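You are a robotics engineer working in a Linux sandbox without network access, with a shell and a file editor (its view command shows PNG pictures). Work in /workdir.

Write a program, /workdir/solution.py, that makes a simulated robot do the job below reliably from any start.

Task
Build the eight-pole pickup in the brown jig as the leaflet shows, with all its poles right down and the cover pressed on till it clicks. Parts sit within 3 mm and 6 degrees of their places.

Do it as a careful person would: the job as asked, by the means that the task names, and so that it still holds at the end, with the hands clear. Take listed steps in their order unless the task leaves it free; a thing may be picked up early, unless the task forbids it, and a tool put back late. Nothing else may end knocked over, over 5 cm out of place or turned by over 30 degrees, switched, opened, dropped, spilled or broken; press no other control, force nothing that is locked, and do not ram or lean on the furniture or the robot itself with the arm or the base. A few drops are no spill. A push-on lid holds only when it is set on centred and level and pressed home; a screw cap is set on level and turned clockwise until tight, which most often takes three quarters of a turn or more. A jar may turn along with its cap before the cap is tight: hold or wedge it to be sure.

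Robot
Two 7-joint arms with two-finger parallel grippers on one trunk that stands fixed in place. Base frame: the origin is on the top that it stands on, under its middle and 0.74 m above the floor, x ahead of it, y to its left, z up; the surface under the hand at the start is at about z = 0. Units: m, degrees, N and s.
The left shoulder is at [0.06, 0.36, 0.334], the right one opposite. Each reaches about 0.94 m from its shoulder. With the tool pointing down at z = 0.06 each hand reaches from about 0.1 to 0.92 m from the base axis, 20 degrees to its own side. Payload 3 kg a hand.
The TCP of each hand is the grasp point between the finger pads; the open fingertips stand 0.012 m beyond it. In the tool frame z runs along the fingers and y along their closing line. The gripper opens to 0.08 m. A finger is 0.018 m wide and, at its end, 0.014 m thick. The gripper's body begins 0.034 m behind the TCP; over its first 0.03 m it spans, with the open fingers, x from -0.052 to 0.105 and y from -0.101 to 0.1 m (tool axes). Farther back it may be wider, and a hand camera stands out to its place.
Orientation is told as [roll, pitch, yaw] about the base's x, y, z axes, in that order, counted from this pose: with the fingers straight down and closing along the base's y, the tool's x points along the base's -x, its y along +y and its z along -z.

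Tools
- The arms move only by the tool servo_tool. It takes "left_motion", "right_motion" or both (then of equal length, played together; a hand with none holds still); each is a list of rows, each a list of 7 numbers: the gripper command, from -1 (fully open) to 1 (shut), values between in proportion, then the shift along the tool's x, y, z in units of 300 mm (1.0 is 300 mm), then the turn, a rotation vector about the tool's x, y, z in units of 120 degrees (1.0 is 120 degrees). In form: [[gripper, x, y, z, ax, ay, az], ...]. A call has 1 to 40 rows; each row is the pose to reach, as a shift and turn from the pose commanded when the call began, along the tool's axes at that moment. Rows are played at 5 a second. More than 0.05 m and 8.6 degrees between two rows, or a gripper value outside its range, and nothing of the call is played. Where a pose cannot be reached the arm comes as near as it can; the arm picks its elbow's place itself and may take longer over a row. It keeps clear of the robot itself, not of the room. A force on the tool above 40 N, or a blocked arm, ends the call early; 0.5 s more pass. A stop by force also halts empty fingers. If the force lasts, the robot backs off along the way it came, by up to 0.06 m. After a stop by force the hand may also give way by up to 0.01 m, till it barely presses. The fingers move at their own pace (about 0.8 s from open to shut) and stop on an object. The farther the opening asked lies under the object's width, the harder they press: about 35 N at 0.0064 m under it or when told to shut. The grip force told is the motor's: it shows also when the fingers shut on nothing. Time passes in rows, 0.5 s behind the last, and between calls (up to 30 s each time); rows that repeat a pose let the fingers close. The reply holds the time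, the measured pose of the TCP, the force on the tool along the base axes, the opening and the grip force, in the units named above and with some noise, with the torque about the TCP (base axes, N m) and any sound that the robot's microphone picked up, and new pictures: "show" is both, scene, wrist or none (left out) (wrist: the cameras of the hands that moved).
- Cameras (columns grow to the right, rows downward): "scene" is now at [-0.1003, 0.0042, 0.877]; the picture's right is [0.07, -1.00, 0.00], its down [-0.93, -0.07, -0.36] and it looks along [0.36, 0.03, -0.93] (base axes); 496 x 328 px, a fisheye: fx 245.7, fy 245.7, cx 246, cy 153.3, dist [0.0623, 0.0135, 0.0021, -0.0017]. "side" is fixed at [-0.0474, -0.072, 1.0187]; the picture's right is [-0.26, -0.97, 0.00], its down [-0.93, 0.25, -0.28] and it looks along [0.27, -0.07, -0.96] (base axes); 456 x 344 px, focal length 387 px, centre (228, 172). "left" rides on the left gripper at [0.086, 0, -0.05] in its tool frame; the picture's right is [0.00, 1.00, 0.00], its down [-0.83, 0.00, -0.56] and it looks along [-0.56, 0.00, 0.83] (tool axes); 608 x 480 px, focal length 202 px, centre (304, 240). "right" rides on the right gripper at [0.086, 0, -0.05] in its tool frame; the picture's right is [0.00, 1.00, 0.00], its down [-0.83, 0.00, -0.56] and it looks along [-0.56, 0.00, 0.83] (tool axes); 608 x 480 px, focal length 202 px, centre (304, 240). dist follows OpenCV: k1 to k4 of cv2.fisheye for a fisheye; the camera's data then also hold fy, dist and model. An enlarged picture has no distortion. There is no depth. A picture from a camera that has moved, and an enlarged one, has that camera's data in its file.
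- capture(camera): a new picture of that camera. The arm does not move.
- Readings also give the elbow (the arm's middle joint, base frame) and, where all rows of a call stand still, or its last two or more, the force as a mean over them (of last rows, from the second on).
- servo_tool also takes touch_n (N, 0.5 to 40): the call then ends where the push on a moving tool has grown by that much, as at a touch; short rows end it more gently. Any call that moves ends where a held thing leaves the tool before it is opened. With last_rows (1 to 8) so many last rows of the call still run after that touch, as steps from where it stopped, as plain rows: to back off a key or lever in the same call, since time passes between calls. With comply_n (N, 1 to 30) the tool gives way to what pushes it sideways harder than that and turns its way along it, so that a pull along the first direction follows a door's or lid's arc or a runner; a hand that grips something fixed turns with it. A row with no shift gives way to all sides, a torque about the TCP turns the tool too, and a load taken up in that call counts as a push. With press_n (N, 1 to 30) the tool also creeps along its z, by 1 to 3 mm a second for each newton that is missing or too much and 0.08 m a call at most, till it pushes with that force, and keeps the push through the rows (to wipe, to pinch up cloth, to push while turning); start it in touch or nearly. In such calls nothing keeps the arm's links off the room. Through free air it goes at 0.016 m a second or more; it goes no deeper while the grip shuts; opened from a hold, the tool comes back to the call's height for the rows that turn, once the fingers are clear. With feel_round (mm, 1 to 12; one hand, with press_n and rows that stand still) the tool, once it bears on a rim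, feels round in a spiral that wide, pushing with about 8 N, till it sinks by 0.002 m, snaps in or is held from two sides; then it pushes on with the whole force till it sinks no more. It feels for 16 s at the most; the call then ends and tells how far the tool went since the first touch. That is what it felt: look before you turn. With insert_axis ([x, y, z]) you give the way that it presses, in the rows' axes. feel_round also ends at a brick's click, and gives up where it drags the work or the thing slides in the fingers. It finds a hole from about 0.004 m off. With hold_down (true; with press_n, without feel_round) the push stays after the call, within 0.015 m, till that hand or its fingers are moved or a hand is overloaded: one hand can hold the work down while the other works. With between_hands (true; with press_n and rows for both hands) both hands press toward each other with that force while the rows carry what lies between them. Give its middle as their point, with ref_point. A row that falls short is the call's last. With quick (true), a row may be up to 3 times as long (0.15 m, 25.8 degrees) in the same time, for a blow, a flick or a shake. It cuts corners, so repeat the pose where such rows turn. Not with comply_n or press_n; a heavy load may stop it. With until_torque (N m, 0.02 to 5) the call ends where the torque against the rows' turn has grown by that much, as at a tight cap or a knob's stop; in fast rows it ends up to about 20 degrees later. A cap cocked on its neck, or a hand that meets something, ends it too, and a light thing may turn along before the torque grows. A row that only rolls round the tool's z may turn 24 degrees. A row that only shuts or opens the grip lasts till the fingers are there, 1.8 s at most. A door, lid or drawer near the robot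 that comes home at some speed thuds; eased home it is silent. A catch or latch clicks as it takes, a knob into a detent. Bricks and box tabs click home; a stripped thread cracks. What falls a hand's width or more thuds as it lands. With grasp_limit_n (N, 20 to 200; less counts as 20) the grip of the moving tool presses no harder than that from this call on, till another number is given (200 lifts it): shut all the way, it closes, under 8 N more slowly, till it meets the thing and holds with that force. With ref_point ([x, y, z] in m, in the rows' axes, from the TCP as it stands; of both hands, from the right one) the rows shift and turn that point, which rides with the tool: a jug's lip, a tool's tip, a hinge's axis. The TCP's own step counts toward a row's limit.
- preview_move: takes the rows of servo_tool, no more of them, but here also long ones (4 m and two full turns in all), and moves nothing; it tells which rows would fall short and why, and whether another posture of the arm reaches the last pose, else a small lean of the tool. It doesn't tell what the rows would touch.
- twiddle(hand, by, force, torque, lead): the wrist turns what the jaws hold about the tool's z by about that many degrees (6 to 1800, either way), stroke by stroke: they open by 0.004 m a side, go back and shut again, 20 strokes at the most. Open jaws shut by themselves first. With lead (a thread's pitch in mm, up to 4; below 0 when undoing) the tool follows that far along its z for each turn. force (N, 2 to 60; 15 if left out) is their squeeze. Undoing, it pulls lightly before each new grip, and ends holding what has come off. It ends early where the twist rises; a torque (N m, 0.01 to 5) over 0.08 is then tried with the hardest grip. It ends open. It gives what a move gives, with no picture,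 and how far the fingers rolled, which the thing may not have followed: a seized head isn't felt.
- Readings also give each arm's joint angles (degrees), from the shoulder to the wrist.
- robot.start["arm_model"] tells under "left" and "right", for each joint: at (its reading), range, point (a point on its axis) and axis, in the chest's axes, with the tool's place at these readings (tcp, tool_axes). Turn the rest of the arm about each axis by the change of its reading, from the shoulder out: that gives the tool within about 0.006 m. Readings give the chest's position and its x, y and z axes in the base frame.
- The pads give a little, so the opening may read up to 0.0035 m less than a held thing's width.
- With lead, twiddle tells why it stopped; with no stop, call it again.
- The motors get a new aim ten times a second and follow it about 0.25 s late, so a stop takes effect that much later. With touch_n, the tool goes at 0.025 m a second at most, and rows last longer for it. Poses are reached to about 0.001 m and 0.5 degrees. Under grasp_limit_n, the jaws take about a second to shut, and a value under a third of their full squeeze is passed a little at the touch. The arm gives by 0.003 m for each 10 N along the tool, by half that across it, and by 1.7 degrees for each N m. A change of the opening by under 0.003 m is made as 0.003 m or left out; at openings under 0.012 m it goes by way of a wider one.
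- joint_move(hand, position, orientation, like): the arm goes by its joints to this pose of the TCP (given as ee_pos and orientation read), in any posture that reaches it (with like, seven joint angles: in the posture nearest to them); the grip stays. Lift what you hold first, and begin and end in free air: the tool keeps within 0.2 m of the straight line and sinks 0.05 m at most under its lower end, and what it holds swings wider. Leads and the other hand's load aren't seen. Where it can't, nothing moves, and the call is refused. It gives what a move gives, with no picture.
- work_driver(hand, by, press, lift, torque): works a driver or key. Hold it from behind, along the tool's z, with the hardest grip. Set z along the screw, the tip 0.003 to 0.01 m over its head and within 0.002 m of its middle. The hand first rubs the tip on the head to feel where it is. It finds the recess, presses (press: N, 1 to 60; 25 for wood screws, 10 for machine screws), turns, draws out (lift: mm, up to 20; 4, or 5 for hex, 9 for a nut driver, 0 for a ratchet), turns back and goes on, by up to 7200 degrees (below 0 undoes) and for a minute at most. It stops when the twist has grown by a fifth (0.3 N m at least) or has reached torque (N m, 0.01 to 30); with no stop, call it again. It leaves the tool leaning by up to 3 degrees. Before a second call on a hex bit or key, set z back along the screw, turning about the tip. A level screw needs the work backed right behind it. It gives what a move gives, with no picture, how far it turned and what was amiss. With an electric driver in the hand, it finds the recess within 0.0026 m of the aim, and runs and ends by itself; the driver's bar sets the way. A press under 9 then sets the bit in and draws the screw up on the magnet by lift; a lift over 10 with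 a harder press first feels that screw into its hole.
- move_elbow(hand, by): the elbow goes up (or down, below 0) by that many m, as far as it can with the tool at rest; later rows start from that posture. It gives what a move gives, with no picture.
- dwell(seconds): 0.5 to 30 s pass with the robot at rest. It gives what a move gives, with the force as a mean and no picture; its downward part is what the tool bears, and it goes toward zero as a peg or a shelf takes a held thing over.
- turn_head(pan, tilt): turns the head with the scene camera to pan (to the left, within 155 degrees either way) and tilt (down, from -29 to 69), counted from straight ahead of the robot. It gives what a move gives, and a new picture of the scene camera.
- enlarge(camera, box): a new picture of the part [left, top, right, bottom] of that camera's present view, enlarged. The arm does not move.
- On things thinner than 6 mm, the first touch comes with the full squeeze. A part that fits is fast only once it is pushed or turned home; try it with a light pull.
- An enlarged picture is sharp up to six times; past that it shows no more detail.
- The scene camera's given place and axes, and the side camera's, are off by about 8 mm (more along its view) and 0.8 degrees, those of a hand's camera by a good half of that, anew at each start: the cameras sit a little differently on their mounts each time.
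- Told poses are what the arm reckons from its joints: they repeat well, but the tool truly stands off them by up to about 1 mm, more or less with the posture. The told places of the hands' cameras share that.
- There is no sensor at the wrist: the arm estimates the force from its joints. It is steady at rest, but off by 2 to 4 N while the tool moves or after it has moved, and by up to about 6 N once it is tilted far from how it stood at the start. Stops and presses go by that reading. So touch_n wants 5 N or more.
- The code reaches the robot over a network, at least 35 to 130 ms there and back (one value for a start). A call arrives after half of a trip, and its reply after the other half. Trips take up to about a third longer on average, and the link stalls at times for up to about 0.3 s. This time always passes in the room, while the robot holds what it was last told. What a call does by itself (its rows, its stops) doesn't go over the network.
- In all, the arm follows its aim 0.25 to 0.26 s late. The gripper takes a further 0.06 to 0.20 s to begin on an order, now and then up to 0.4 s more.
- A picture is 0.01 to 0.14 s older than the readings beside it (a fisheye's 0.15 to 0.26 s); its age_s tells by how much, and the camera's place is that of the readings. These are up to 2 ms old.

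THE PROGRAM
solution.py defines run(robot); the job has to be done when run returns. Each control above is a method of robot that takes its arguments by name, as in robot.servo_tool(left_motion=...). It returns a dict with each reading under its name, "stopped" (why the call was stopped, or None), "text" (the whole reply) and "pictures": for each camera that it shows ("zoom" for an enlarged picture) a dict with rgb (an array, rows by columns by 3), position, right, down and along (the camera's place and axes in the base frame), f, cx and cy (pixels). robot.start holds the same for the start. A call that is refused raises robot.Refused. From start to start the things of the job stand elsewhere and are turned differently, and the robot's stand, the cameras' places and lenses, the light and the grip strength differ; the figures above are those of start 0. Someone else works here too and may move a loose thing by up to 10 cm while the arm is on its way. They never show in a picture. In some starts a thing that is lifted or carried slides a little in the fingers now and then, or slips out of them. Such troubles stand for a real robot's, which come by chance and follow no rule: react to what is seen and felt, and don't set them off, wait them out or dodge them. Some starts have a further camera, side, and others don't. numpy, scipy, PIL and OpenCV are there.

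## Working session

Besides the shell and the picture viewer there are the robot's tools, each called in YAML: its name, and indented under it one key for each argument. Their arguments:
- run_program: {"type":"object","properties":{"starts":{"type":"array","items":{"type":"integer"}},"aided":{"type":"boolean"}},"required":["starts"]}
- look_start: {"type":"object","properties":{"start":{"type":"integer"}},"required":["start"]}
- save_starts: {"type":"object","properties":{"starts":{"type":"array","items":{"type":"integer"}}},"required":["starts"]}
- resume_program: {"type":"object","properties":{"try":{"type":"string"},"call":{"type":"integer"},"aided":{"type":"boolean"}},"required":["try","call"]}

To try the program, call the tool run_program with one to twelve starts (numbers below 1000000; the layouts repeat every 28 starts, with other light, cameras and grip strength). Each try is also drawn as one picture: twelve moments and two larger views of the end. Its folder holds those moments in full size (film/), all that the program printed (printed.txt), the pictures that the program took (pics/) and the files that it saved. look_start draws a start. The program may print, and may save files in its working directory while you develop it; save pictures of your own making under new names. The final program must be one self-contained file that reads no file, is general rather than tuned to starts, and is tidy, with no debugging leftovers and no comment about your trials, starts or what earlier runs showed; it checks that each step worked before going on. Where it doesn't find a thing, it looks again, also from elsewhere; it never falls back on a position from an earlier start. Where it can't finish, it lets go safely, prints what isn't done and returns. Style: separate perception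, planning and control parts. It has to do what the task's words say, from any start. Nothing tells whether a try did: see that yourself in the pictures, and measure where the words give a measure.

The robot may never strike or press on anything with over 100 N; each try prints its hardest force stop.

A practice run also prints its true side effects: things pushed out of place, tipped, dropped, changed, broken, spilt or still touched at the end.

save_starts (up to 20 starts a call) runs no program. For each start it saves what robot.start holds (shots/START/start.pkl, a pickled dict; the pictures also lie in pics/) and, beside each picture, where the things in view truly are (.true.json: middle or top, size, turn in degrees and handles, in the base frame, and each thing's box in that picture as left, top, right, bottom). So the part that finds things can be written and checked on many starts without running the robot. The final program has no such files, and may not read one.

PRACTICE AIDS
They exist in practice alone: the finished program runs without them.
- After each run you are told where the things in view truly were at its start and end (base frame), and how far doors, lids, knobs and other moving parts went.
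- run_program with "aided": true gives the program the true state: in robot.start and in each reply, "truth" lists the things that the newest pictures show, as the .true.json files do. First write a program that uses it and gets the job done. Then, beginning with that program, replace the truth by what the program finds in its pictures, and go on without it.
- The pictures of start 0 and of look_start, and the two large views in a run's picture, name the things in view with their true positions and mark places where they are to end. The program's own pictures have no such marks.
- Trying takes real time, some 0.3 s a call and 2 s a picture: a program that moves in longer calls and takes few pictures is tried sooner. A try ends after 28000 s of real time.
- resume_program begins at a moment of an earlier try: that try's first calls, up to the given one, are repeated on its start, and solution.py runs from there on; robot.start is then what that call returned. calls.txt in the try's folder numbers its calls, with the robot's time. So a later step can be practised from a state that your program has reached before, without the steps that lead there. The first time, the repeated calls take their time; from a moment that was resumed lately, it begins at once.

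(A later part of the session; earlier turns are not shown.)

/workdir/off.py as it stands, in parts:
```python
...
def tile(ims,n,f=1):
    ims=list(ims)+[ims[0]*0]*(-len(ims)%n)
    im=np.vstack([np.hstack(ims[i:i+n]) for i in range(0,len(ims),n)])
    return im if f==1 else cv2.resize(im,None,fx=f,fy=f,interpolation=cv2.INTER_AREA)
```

View /workdir/v/lay_a.png

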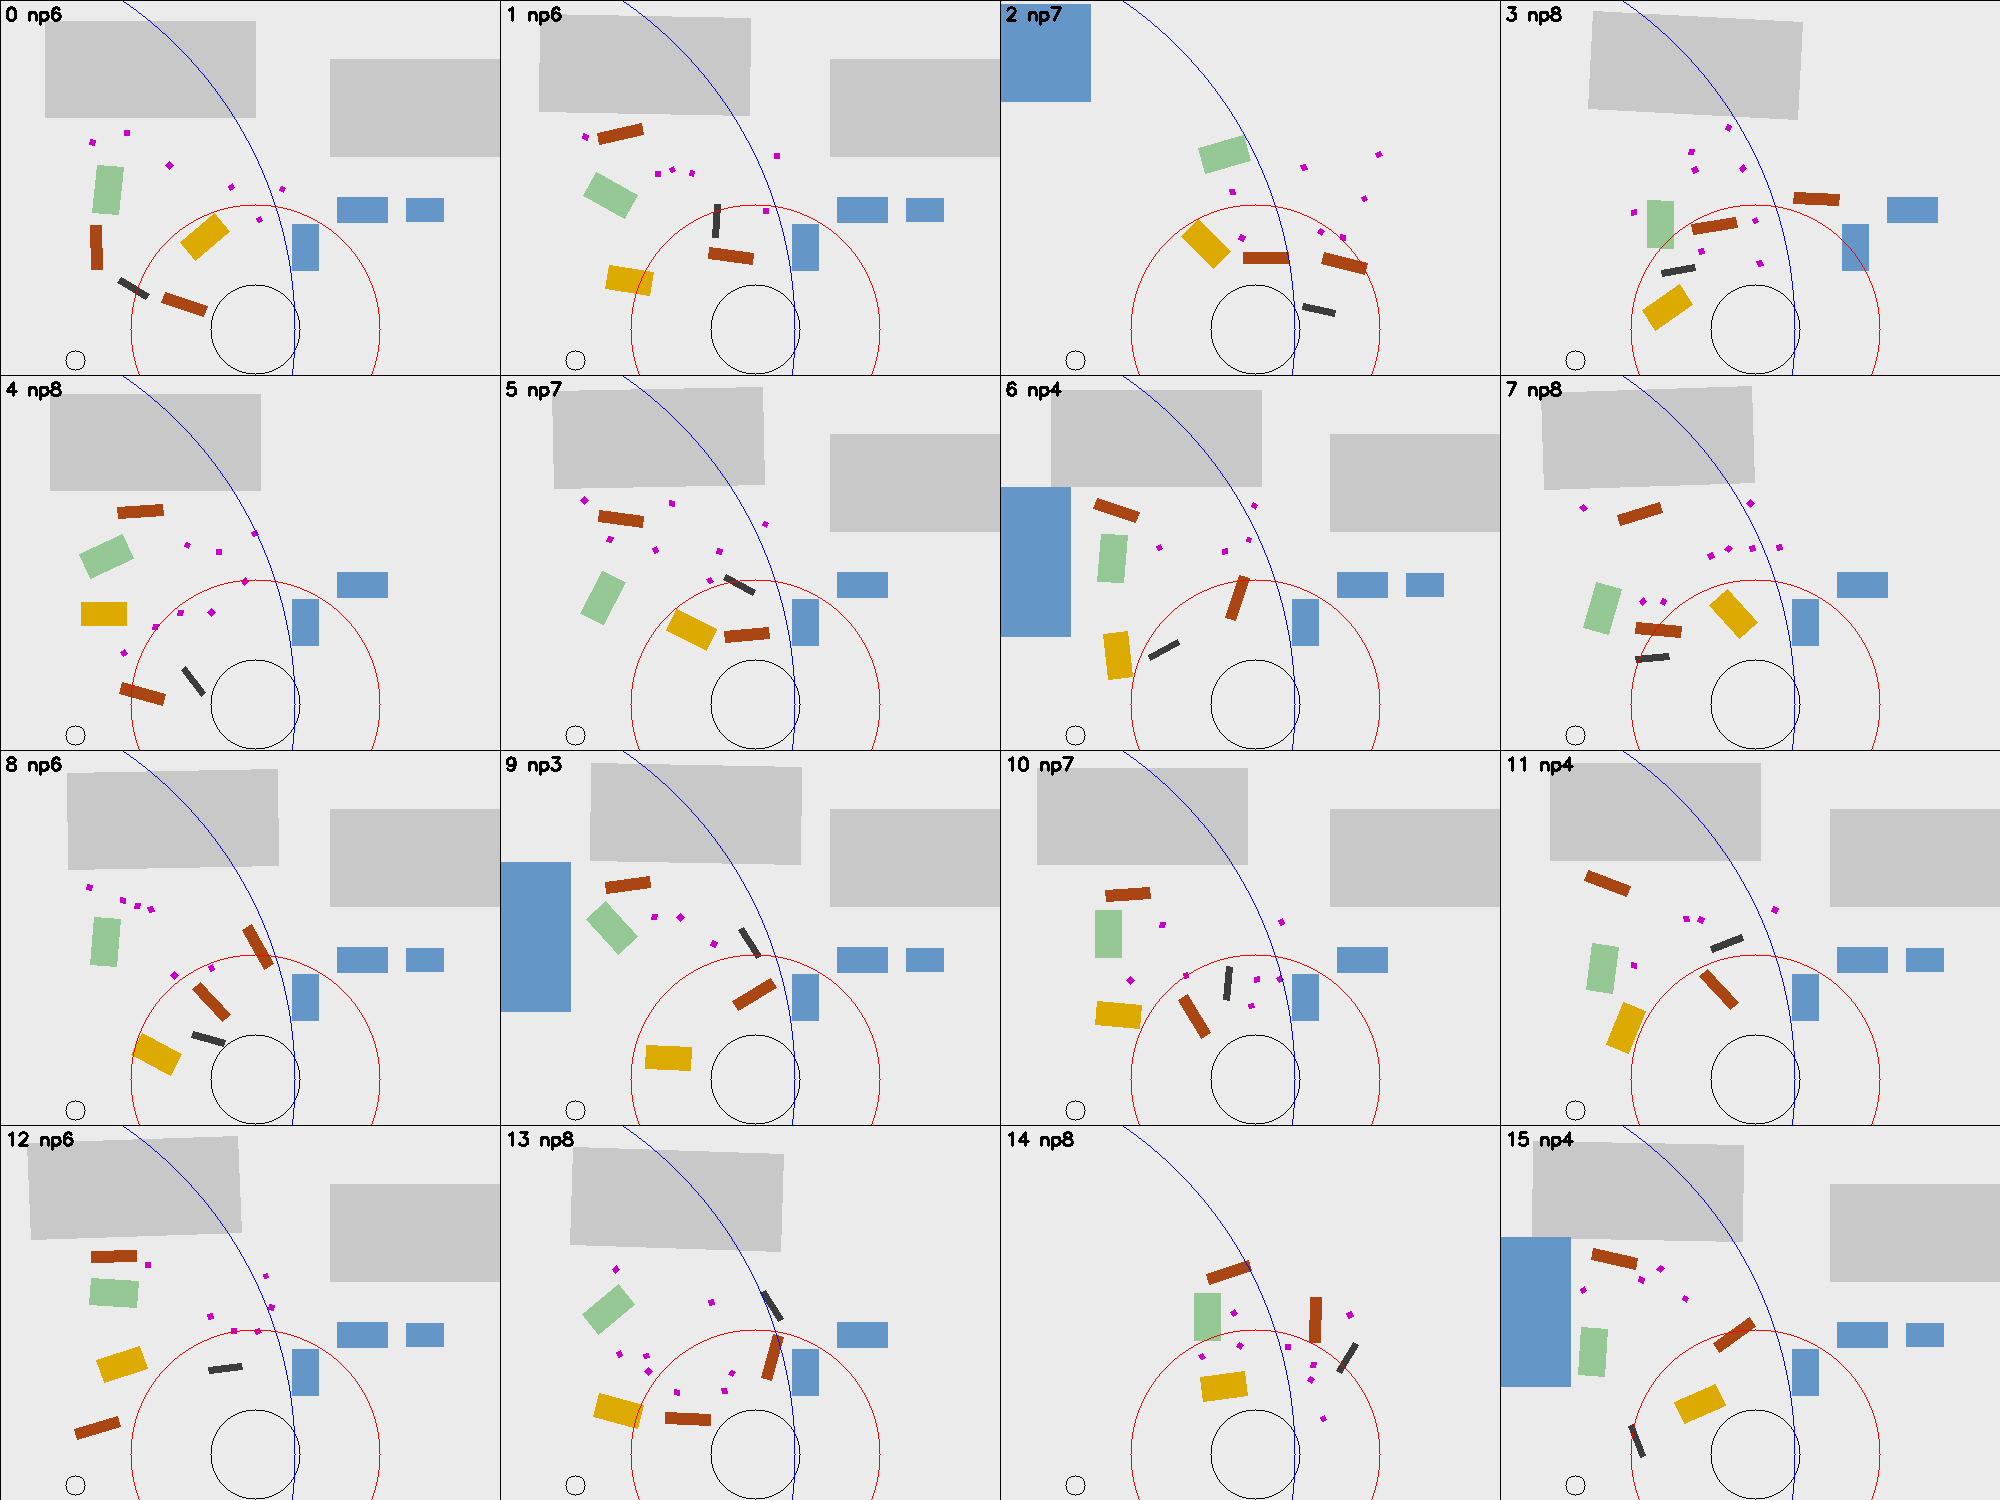

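View /workdir/v/lay_b.png

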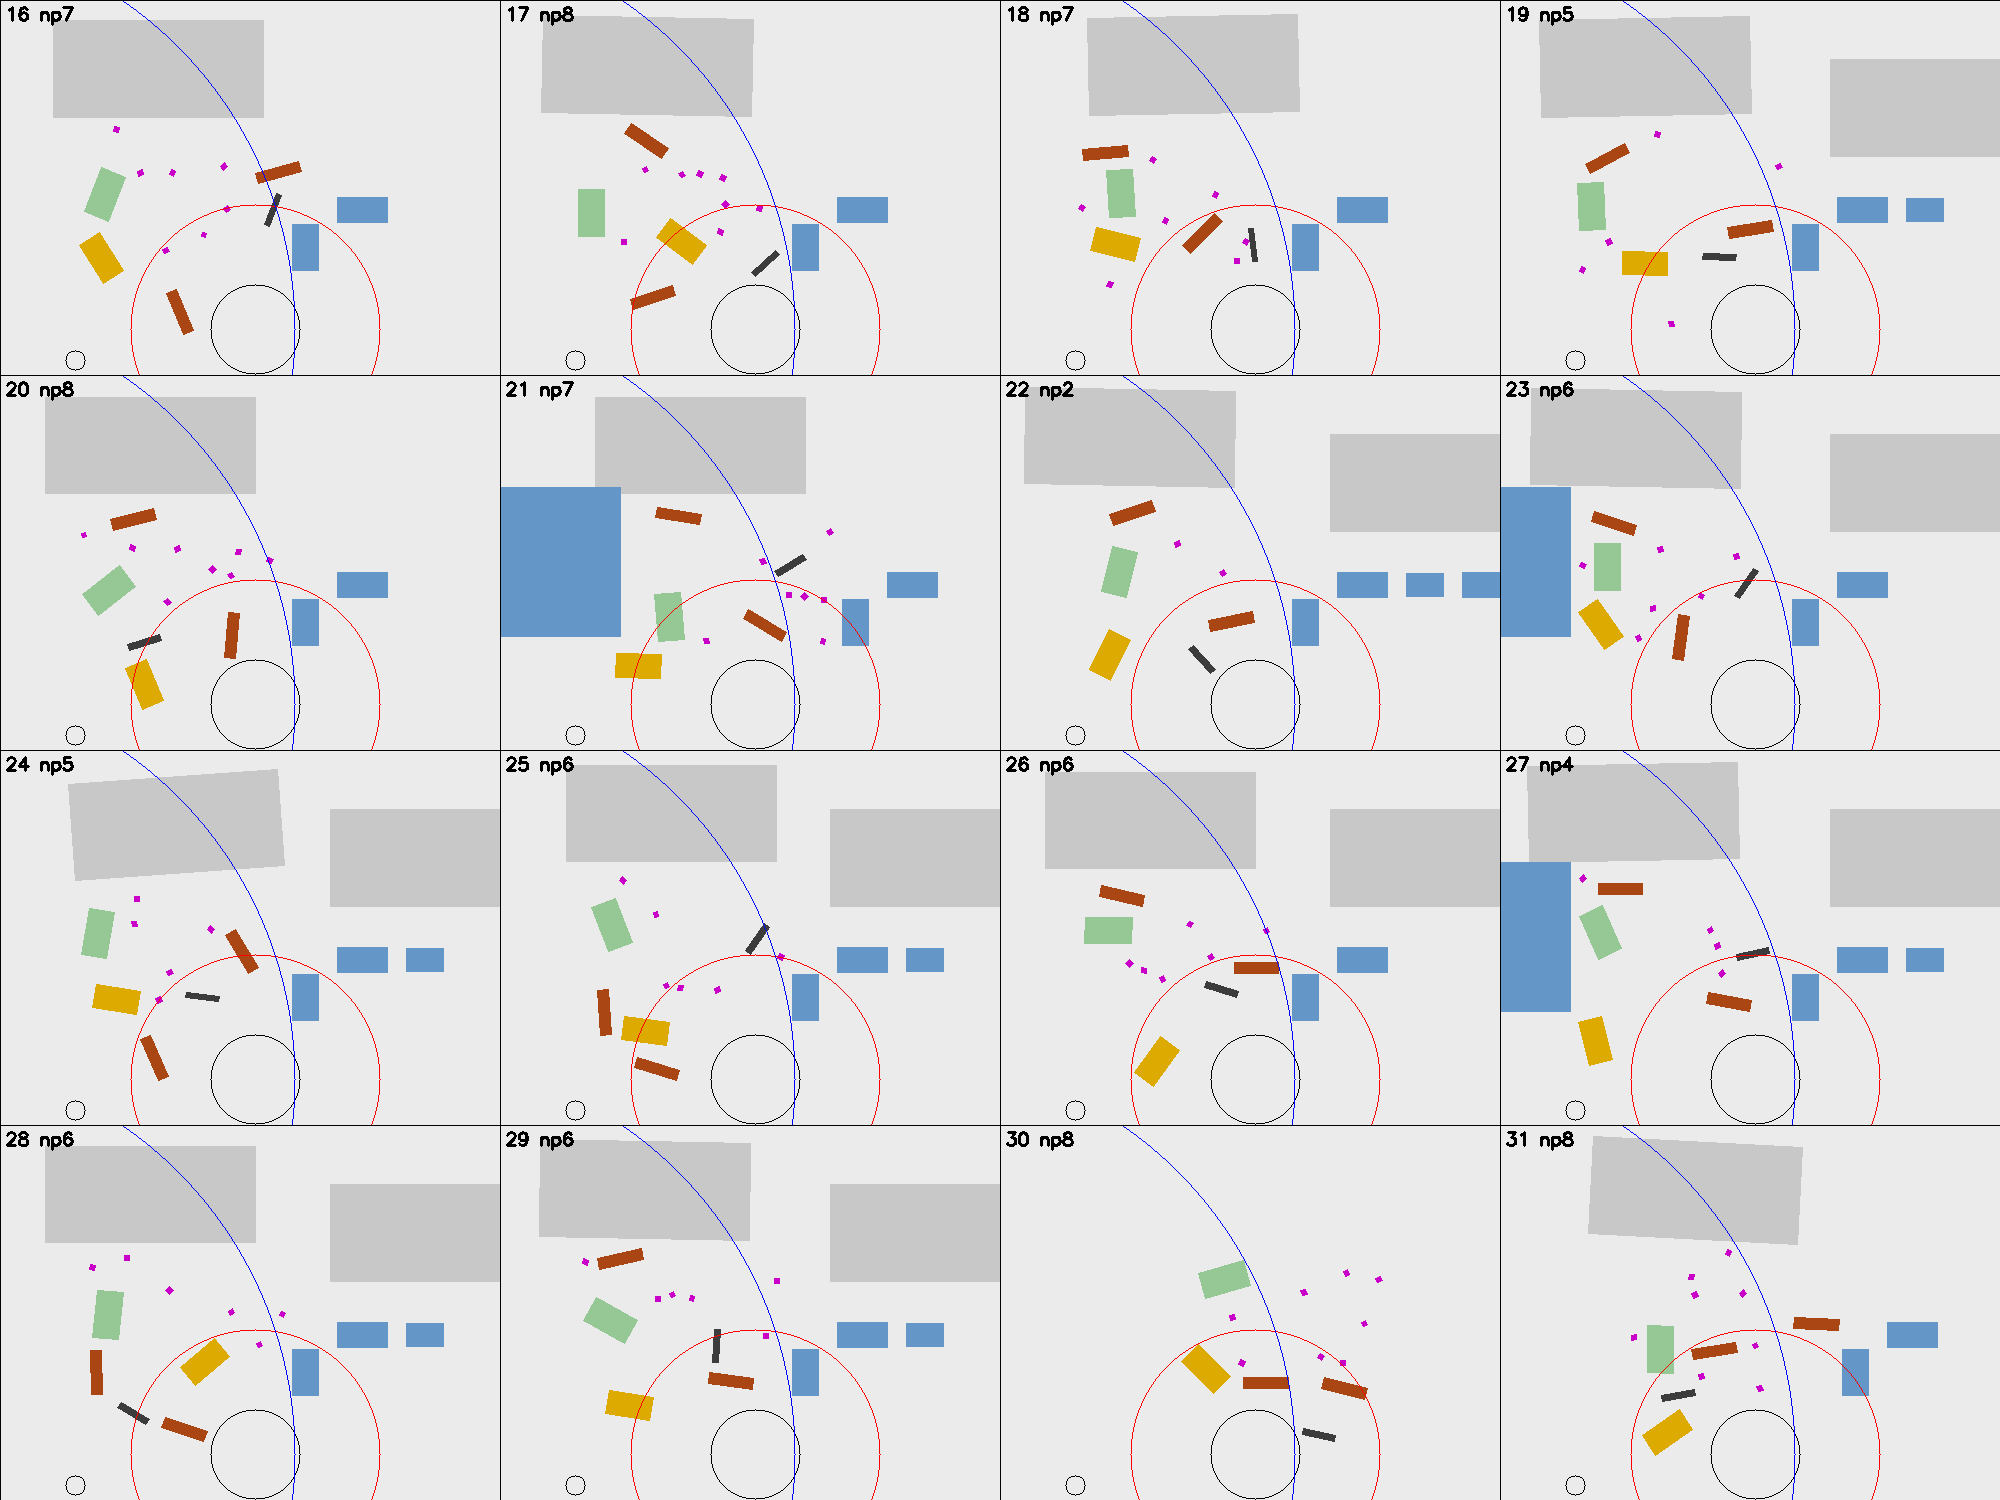

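```bash
cd /workdir; python3 -c "
import pickle,off,cv2
L=pickle.load(open('runs/005_start0/log.pkl','rb'))
print([(i,l['tag']) for i,l in enumerate(L)])
idx=[0,3,6,10,13,17,24,34,36,38,42,44]
cv2.imwrite('v/t.png',off.tile([L[i]['pic']['rgb'][:,:,::-1] for i in idx],3))
"; cat b2.py; cat c2.py | head -70
```

```text
[(0, 'jig'), (1, 'base'), (2, 'cover'), (3, 'jig'), (4, 'base'), (5, 'cover'), (6, 'jig'), (7, 'base'), (8, 'cover'), (9, 'jig'), (10, 'base'), (11, 'cover'), (12, 'jig'), (13, 'base'), (14, 'cover'), (15, 'jig'), (16, 'base'), (17, 'cover'), (18, 'jig'), (19, 'base'), (20, 'cover'), (21, 'jig'), (22, 'base'), (23, 'cover'), (24, 'jig'), (25, 'base'), (26, 'cover'), (27, 'jig'), (28, 'base'), (29, 'cover'), (30, 'base'), (31, 'base'), (32, 'base'), (33, 'base'), (34, 'coil'), (35, 'coil'), (36, 'coil'), (37, 'coil'), (38, 'magnet'), (39, 'magnet'), (40, 'magnet'), (41, 'magnet'), (42, 'pole'), (43, 'pole'), (44, 'pole'), (45, 'pole'), (46, 'finger'), (47, 'finger'), (48, 'finger'), (49, 'finger')]
from off import *
import json
def cover(p):
    return place(cat([circle([i*p[4],j*p[5],p[3]],p[6]) for i in (-1.5,-.5,.5,1.5) for j in (-1,1)]),*p[:3])
out={}
for s,pc0 in ((0,[340,-66,-5.7,16,19,11.8,5.7]),(4,[357,-63,115,16,19,11.8,5.7])):
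  L=pickle.load(open(f'runs/007_start{s}/log.pkl','rb'))
  for h in ('left','right'):
   V=[l for l in L if l['tag']=='cover' and l['hand']==h]
   M0=[]
   for l in V:
        c=cam(l,np.zeros(6),'tcp'); best=None; G=np.minimum(img(l).sum(2),np.percentile(img(l).sum(2),75))
        P0,T0=cover(np.array(pc0)); ctr=P0.reshape(8,-1,3).mean(1).repeat(24,0)
        for dx in np.arange(-10,10,.5):
            for dy in np.arange(-10,10,.5):
                d=np.array([dx,dy,0])/1e3
                u=proj(c,ctr+(P0-ctr)*.9+d); v=proj(c,ctr+(P0-ctr)*1.1+d); sc=(map_coordinates(G,v.T[::-1],order=1,mode='nearest')-map_coordinates(G,u.T[::-1],order=1,mode='nearest')).sum()
                if best is None or sc>best[0]: best=(sc,d)
        M0.append(match(l,c,P0+best[1],T0,4))
   for src in ('tcp',):
    x=np.r_[np.zeros(6),pc0,np.zeros(6*len(V))]; M=M0
    C=lambda x,k: cam(V[k],x[:6],src,x[13+6*k:19+6*k])
    def res(x):
        P,_=cover(x[6:13])
        return np.concatenate([(((proj(C(x,k),P)-m)*n).sum(1))[ok] for k,(m,n,ok,g) in enumerate(M)])
    pri=lambda x:(x[13:].reshape(-1,6)/([1.5e-4]*3+[3e-4]*3)).ravel()
    for w,cc in ((3,20),(3,2),(2,.7),(2,.5)):
        x,r,sd=solve(res,pri,x,np.r_[[1e-3]*6,[1]*7,[1e-3]*(6*len(V))],it=3,c=cc)
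        M=[match(l,C(x,k),*cover(x[6:13]),w) for k,l in enumerate(V)]
    print(s,h,src,'he',x[:3]*1e3,np.degrees(x[3:6]),'cover',x[6:13],round(np.median(abs(r)),3),round((pri(x)**2).sum(),1),'dv',x[13:].reshape(-1,6)[:,:3].std(0)*1e3)
    out[s,h,src]=x[:6]
pickle.dump(out,open('/tmp/he_b.pkl','wb'))
ims=[draw(l,C(x,k),cover(x[6:13])[0]) for k,l in enumerate(V)]
cv2.imwrite('v/t.png',tile([cv2.resize(ims[k][140:340,180:430],None,fx=3,fy=3,interpolation=cv2.INTER_CUBIC) for k in (0,4)],2))
exec(open('c.py').read().split('pts=dict')[0])
# initial 3D points: ray of the 24 mm picture cut with a guessed x
init=dict(A=((150.5,53),8.7),B=((178,52),8.7),C=((160,130.5),8.7),D=((127.5,132),8.7),E=((117,132),10.5),F=((167.5,130.7),10.5),G=((181.5,188),-8.7),H=((1,253),10.5),J=((138,320),-10),K=((121,279),-10),P=((228,52),8.7),Q=((226,186),-8.7))
c=tcam(F[2],he); R,t,f,cx,cy=c; X={}
for k,(uv,x) in init.items():
    d=R@[(uv[0]-cx)/f,(uv[1]-cy)/f,1]; p=(t+d*(x/1e3-t[0])/d[0])*1e3; p[1]=-p[1]-12; X[k]=p; print(k,p)
X['I']=X['H']+[0,0,-12]
d=R@[0,(352-cy)/f,1]; body=(t+d*(0.017-t[0])/d[0])*1e3; print('body',body)
# parametrisation: lines with two free ends
lines=['BC','AD','PB','FG','QG','EH','GK','HI','DE']
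def model(x,w):
    es=[]
    for s in (-1,1):
        for i in range(len(lines)):
            a,b=x[6*i:6*i+3],x[6*i+3:6*i+6]; m=np.array([1,s,1]); o=np.array([s*x[-4],w/2,s*x[-3]])
            es.append(line((a*.92+b*.08+o)*m,(b*.92+a*.08+o)*m,12))
    es.append(line([x[-2],-60,x[-1]],[x[-2],60,x[-1]],30))
    P,T=cat(es); return P/1e3,T
lines=lines[:-1]
x0=np.r_[np.concatenate([np.r_[X[a],X[b]] for a,b in lines]),0,0,body[[0,2]]]; n=len(x0)
V=[];keys=[]
for s in (0,4):
    for l in pickle.load(open(f'runs/007_start{s}/log.pkl','rb')):
        if l['tag']=='finger' and l['st'][l['hand']+'_grip_width']>0.01:
            k=(s,l['hand'],'tcp')
            if k not in keys: keys.append(k)
            l['k']=keys.index(k); l['w']=l['st'][l['hand']+'_grip_width']*1e3; V.append(l)
x=np.r_[x0,np.zeros(24),np.zeros(len(V))]
C=lambda x,l: tcam(l,HE[keys[l['k']]]+x[n+6*l['k']:n+6+6*l['k']])
W=lambda x,i: V[i]['w']+x[n+24+i]
def res(x): return np.concatenate([(((proj(C(x,l),model(x[:n],W(x,i))[0])-m)*nn).sum(1))[ok] for i,(l,(m,nn,ok,g)) in enumerate(zip(V,M))])
pri=lambda x:np.r_[(x[:n]-x0)/1,(x[n:n+24].reshape(-1,6)/([4e-4]*3+[1.2e-3]*3)).ravel(),x[n+24:]/0.05]
for w,cc in ((9,6),(6,3),(4,2),(3,1),(2,.5),(2,.3)):
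    M=[match(l,C(x,l),*model(x[:n],W(x,i)),w) for i,l in enumerate(V)]
    x,r,sd=solve(res,pri,x,np.r_[[1]*n,[1e-3]*24,[1]*len(V)],it=2,c=cc)
    print(np.median(abs(r)),len(r))
for i,l in enumerate(lines): print(l,x[6*i:6*i+6])
print(x[n-4:n]); d=x[n:n+24].reshape(-1,6); print(np.c_[d[:,:3]*1e3,np.degrees(d[:,3:])]); print(x[n+24:],[l['w'] for l in V])
cv2.imwrite('v/t.png',tile([draw(V[i],C(x,V[i]),model(x[:n],W(x,i))[0],M[i][2]) for i in (0,1,2,9,10,11)],3))

for j,nm in enumerate(lines*2+['body']):
    rr=[]
    for i,(l,(m,nn,ok,g)) in enumerate(zip(V,M)):
        e=((proj(C(x,l),model(x[:n],W(x,i))[0])-m)*nn).sum(1); sl=slice(12*j,12*j+(12 if nm!='body' else 30)); rr.append(np.median(e[sl][ok[sl]]) if ok[sl].any() else np.nan)
    print(nm,np.round(rr,1))
```

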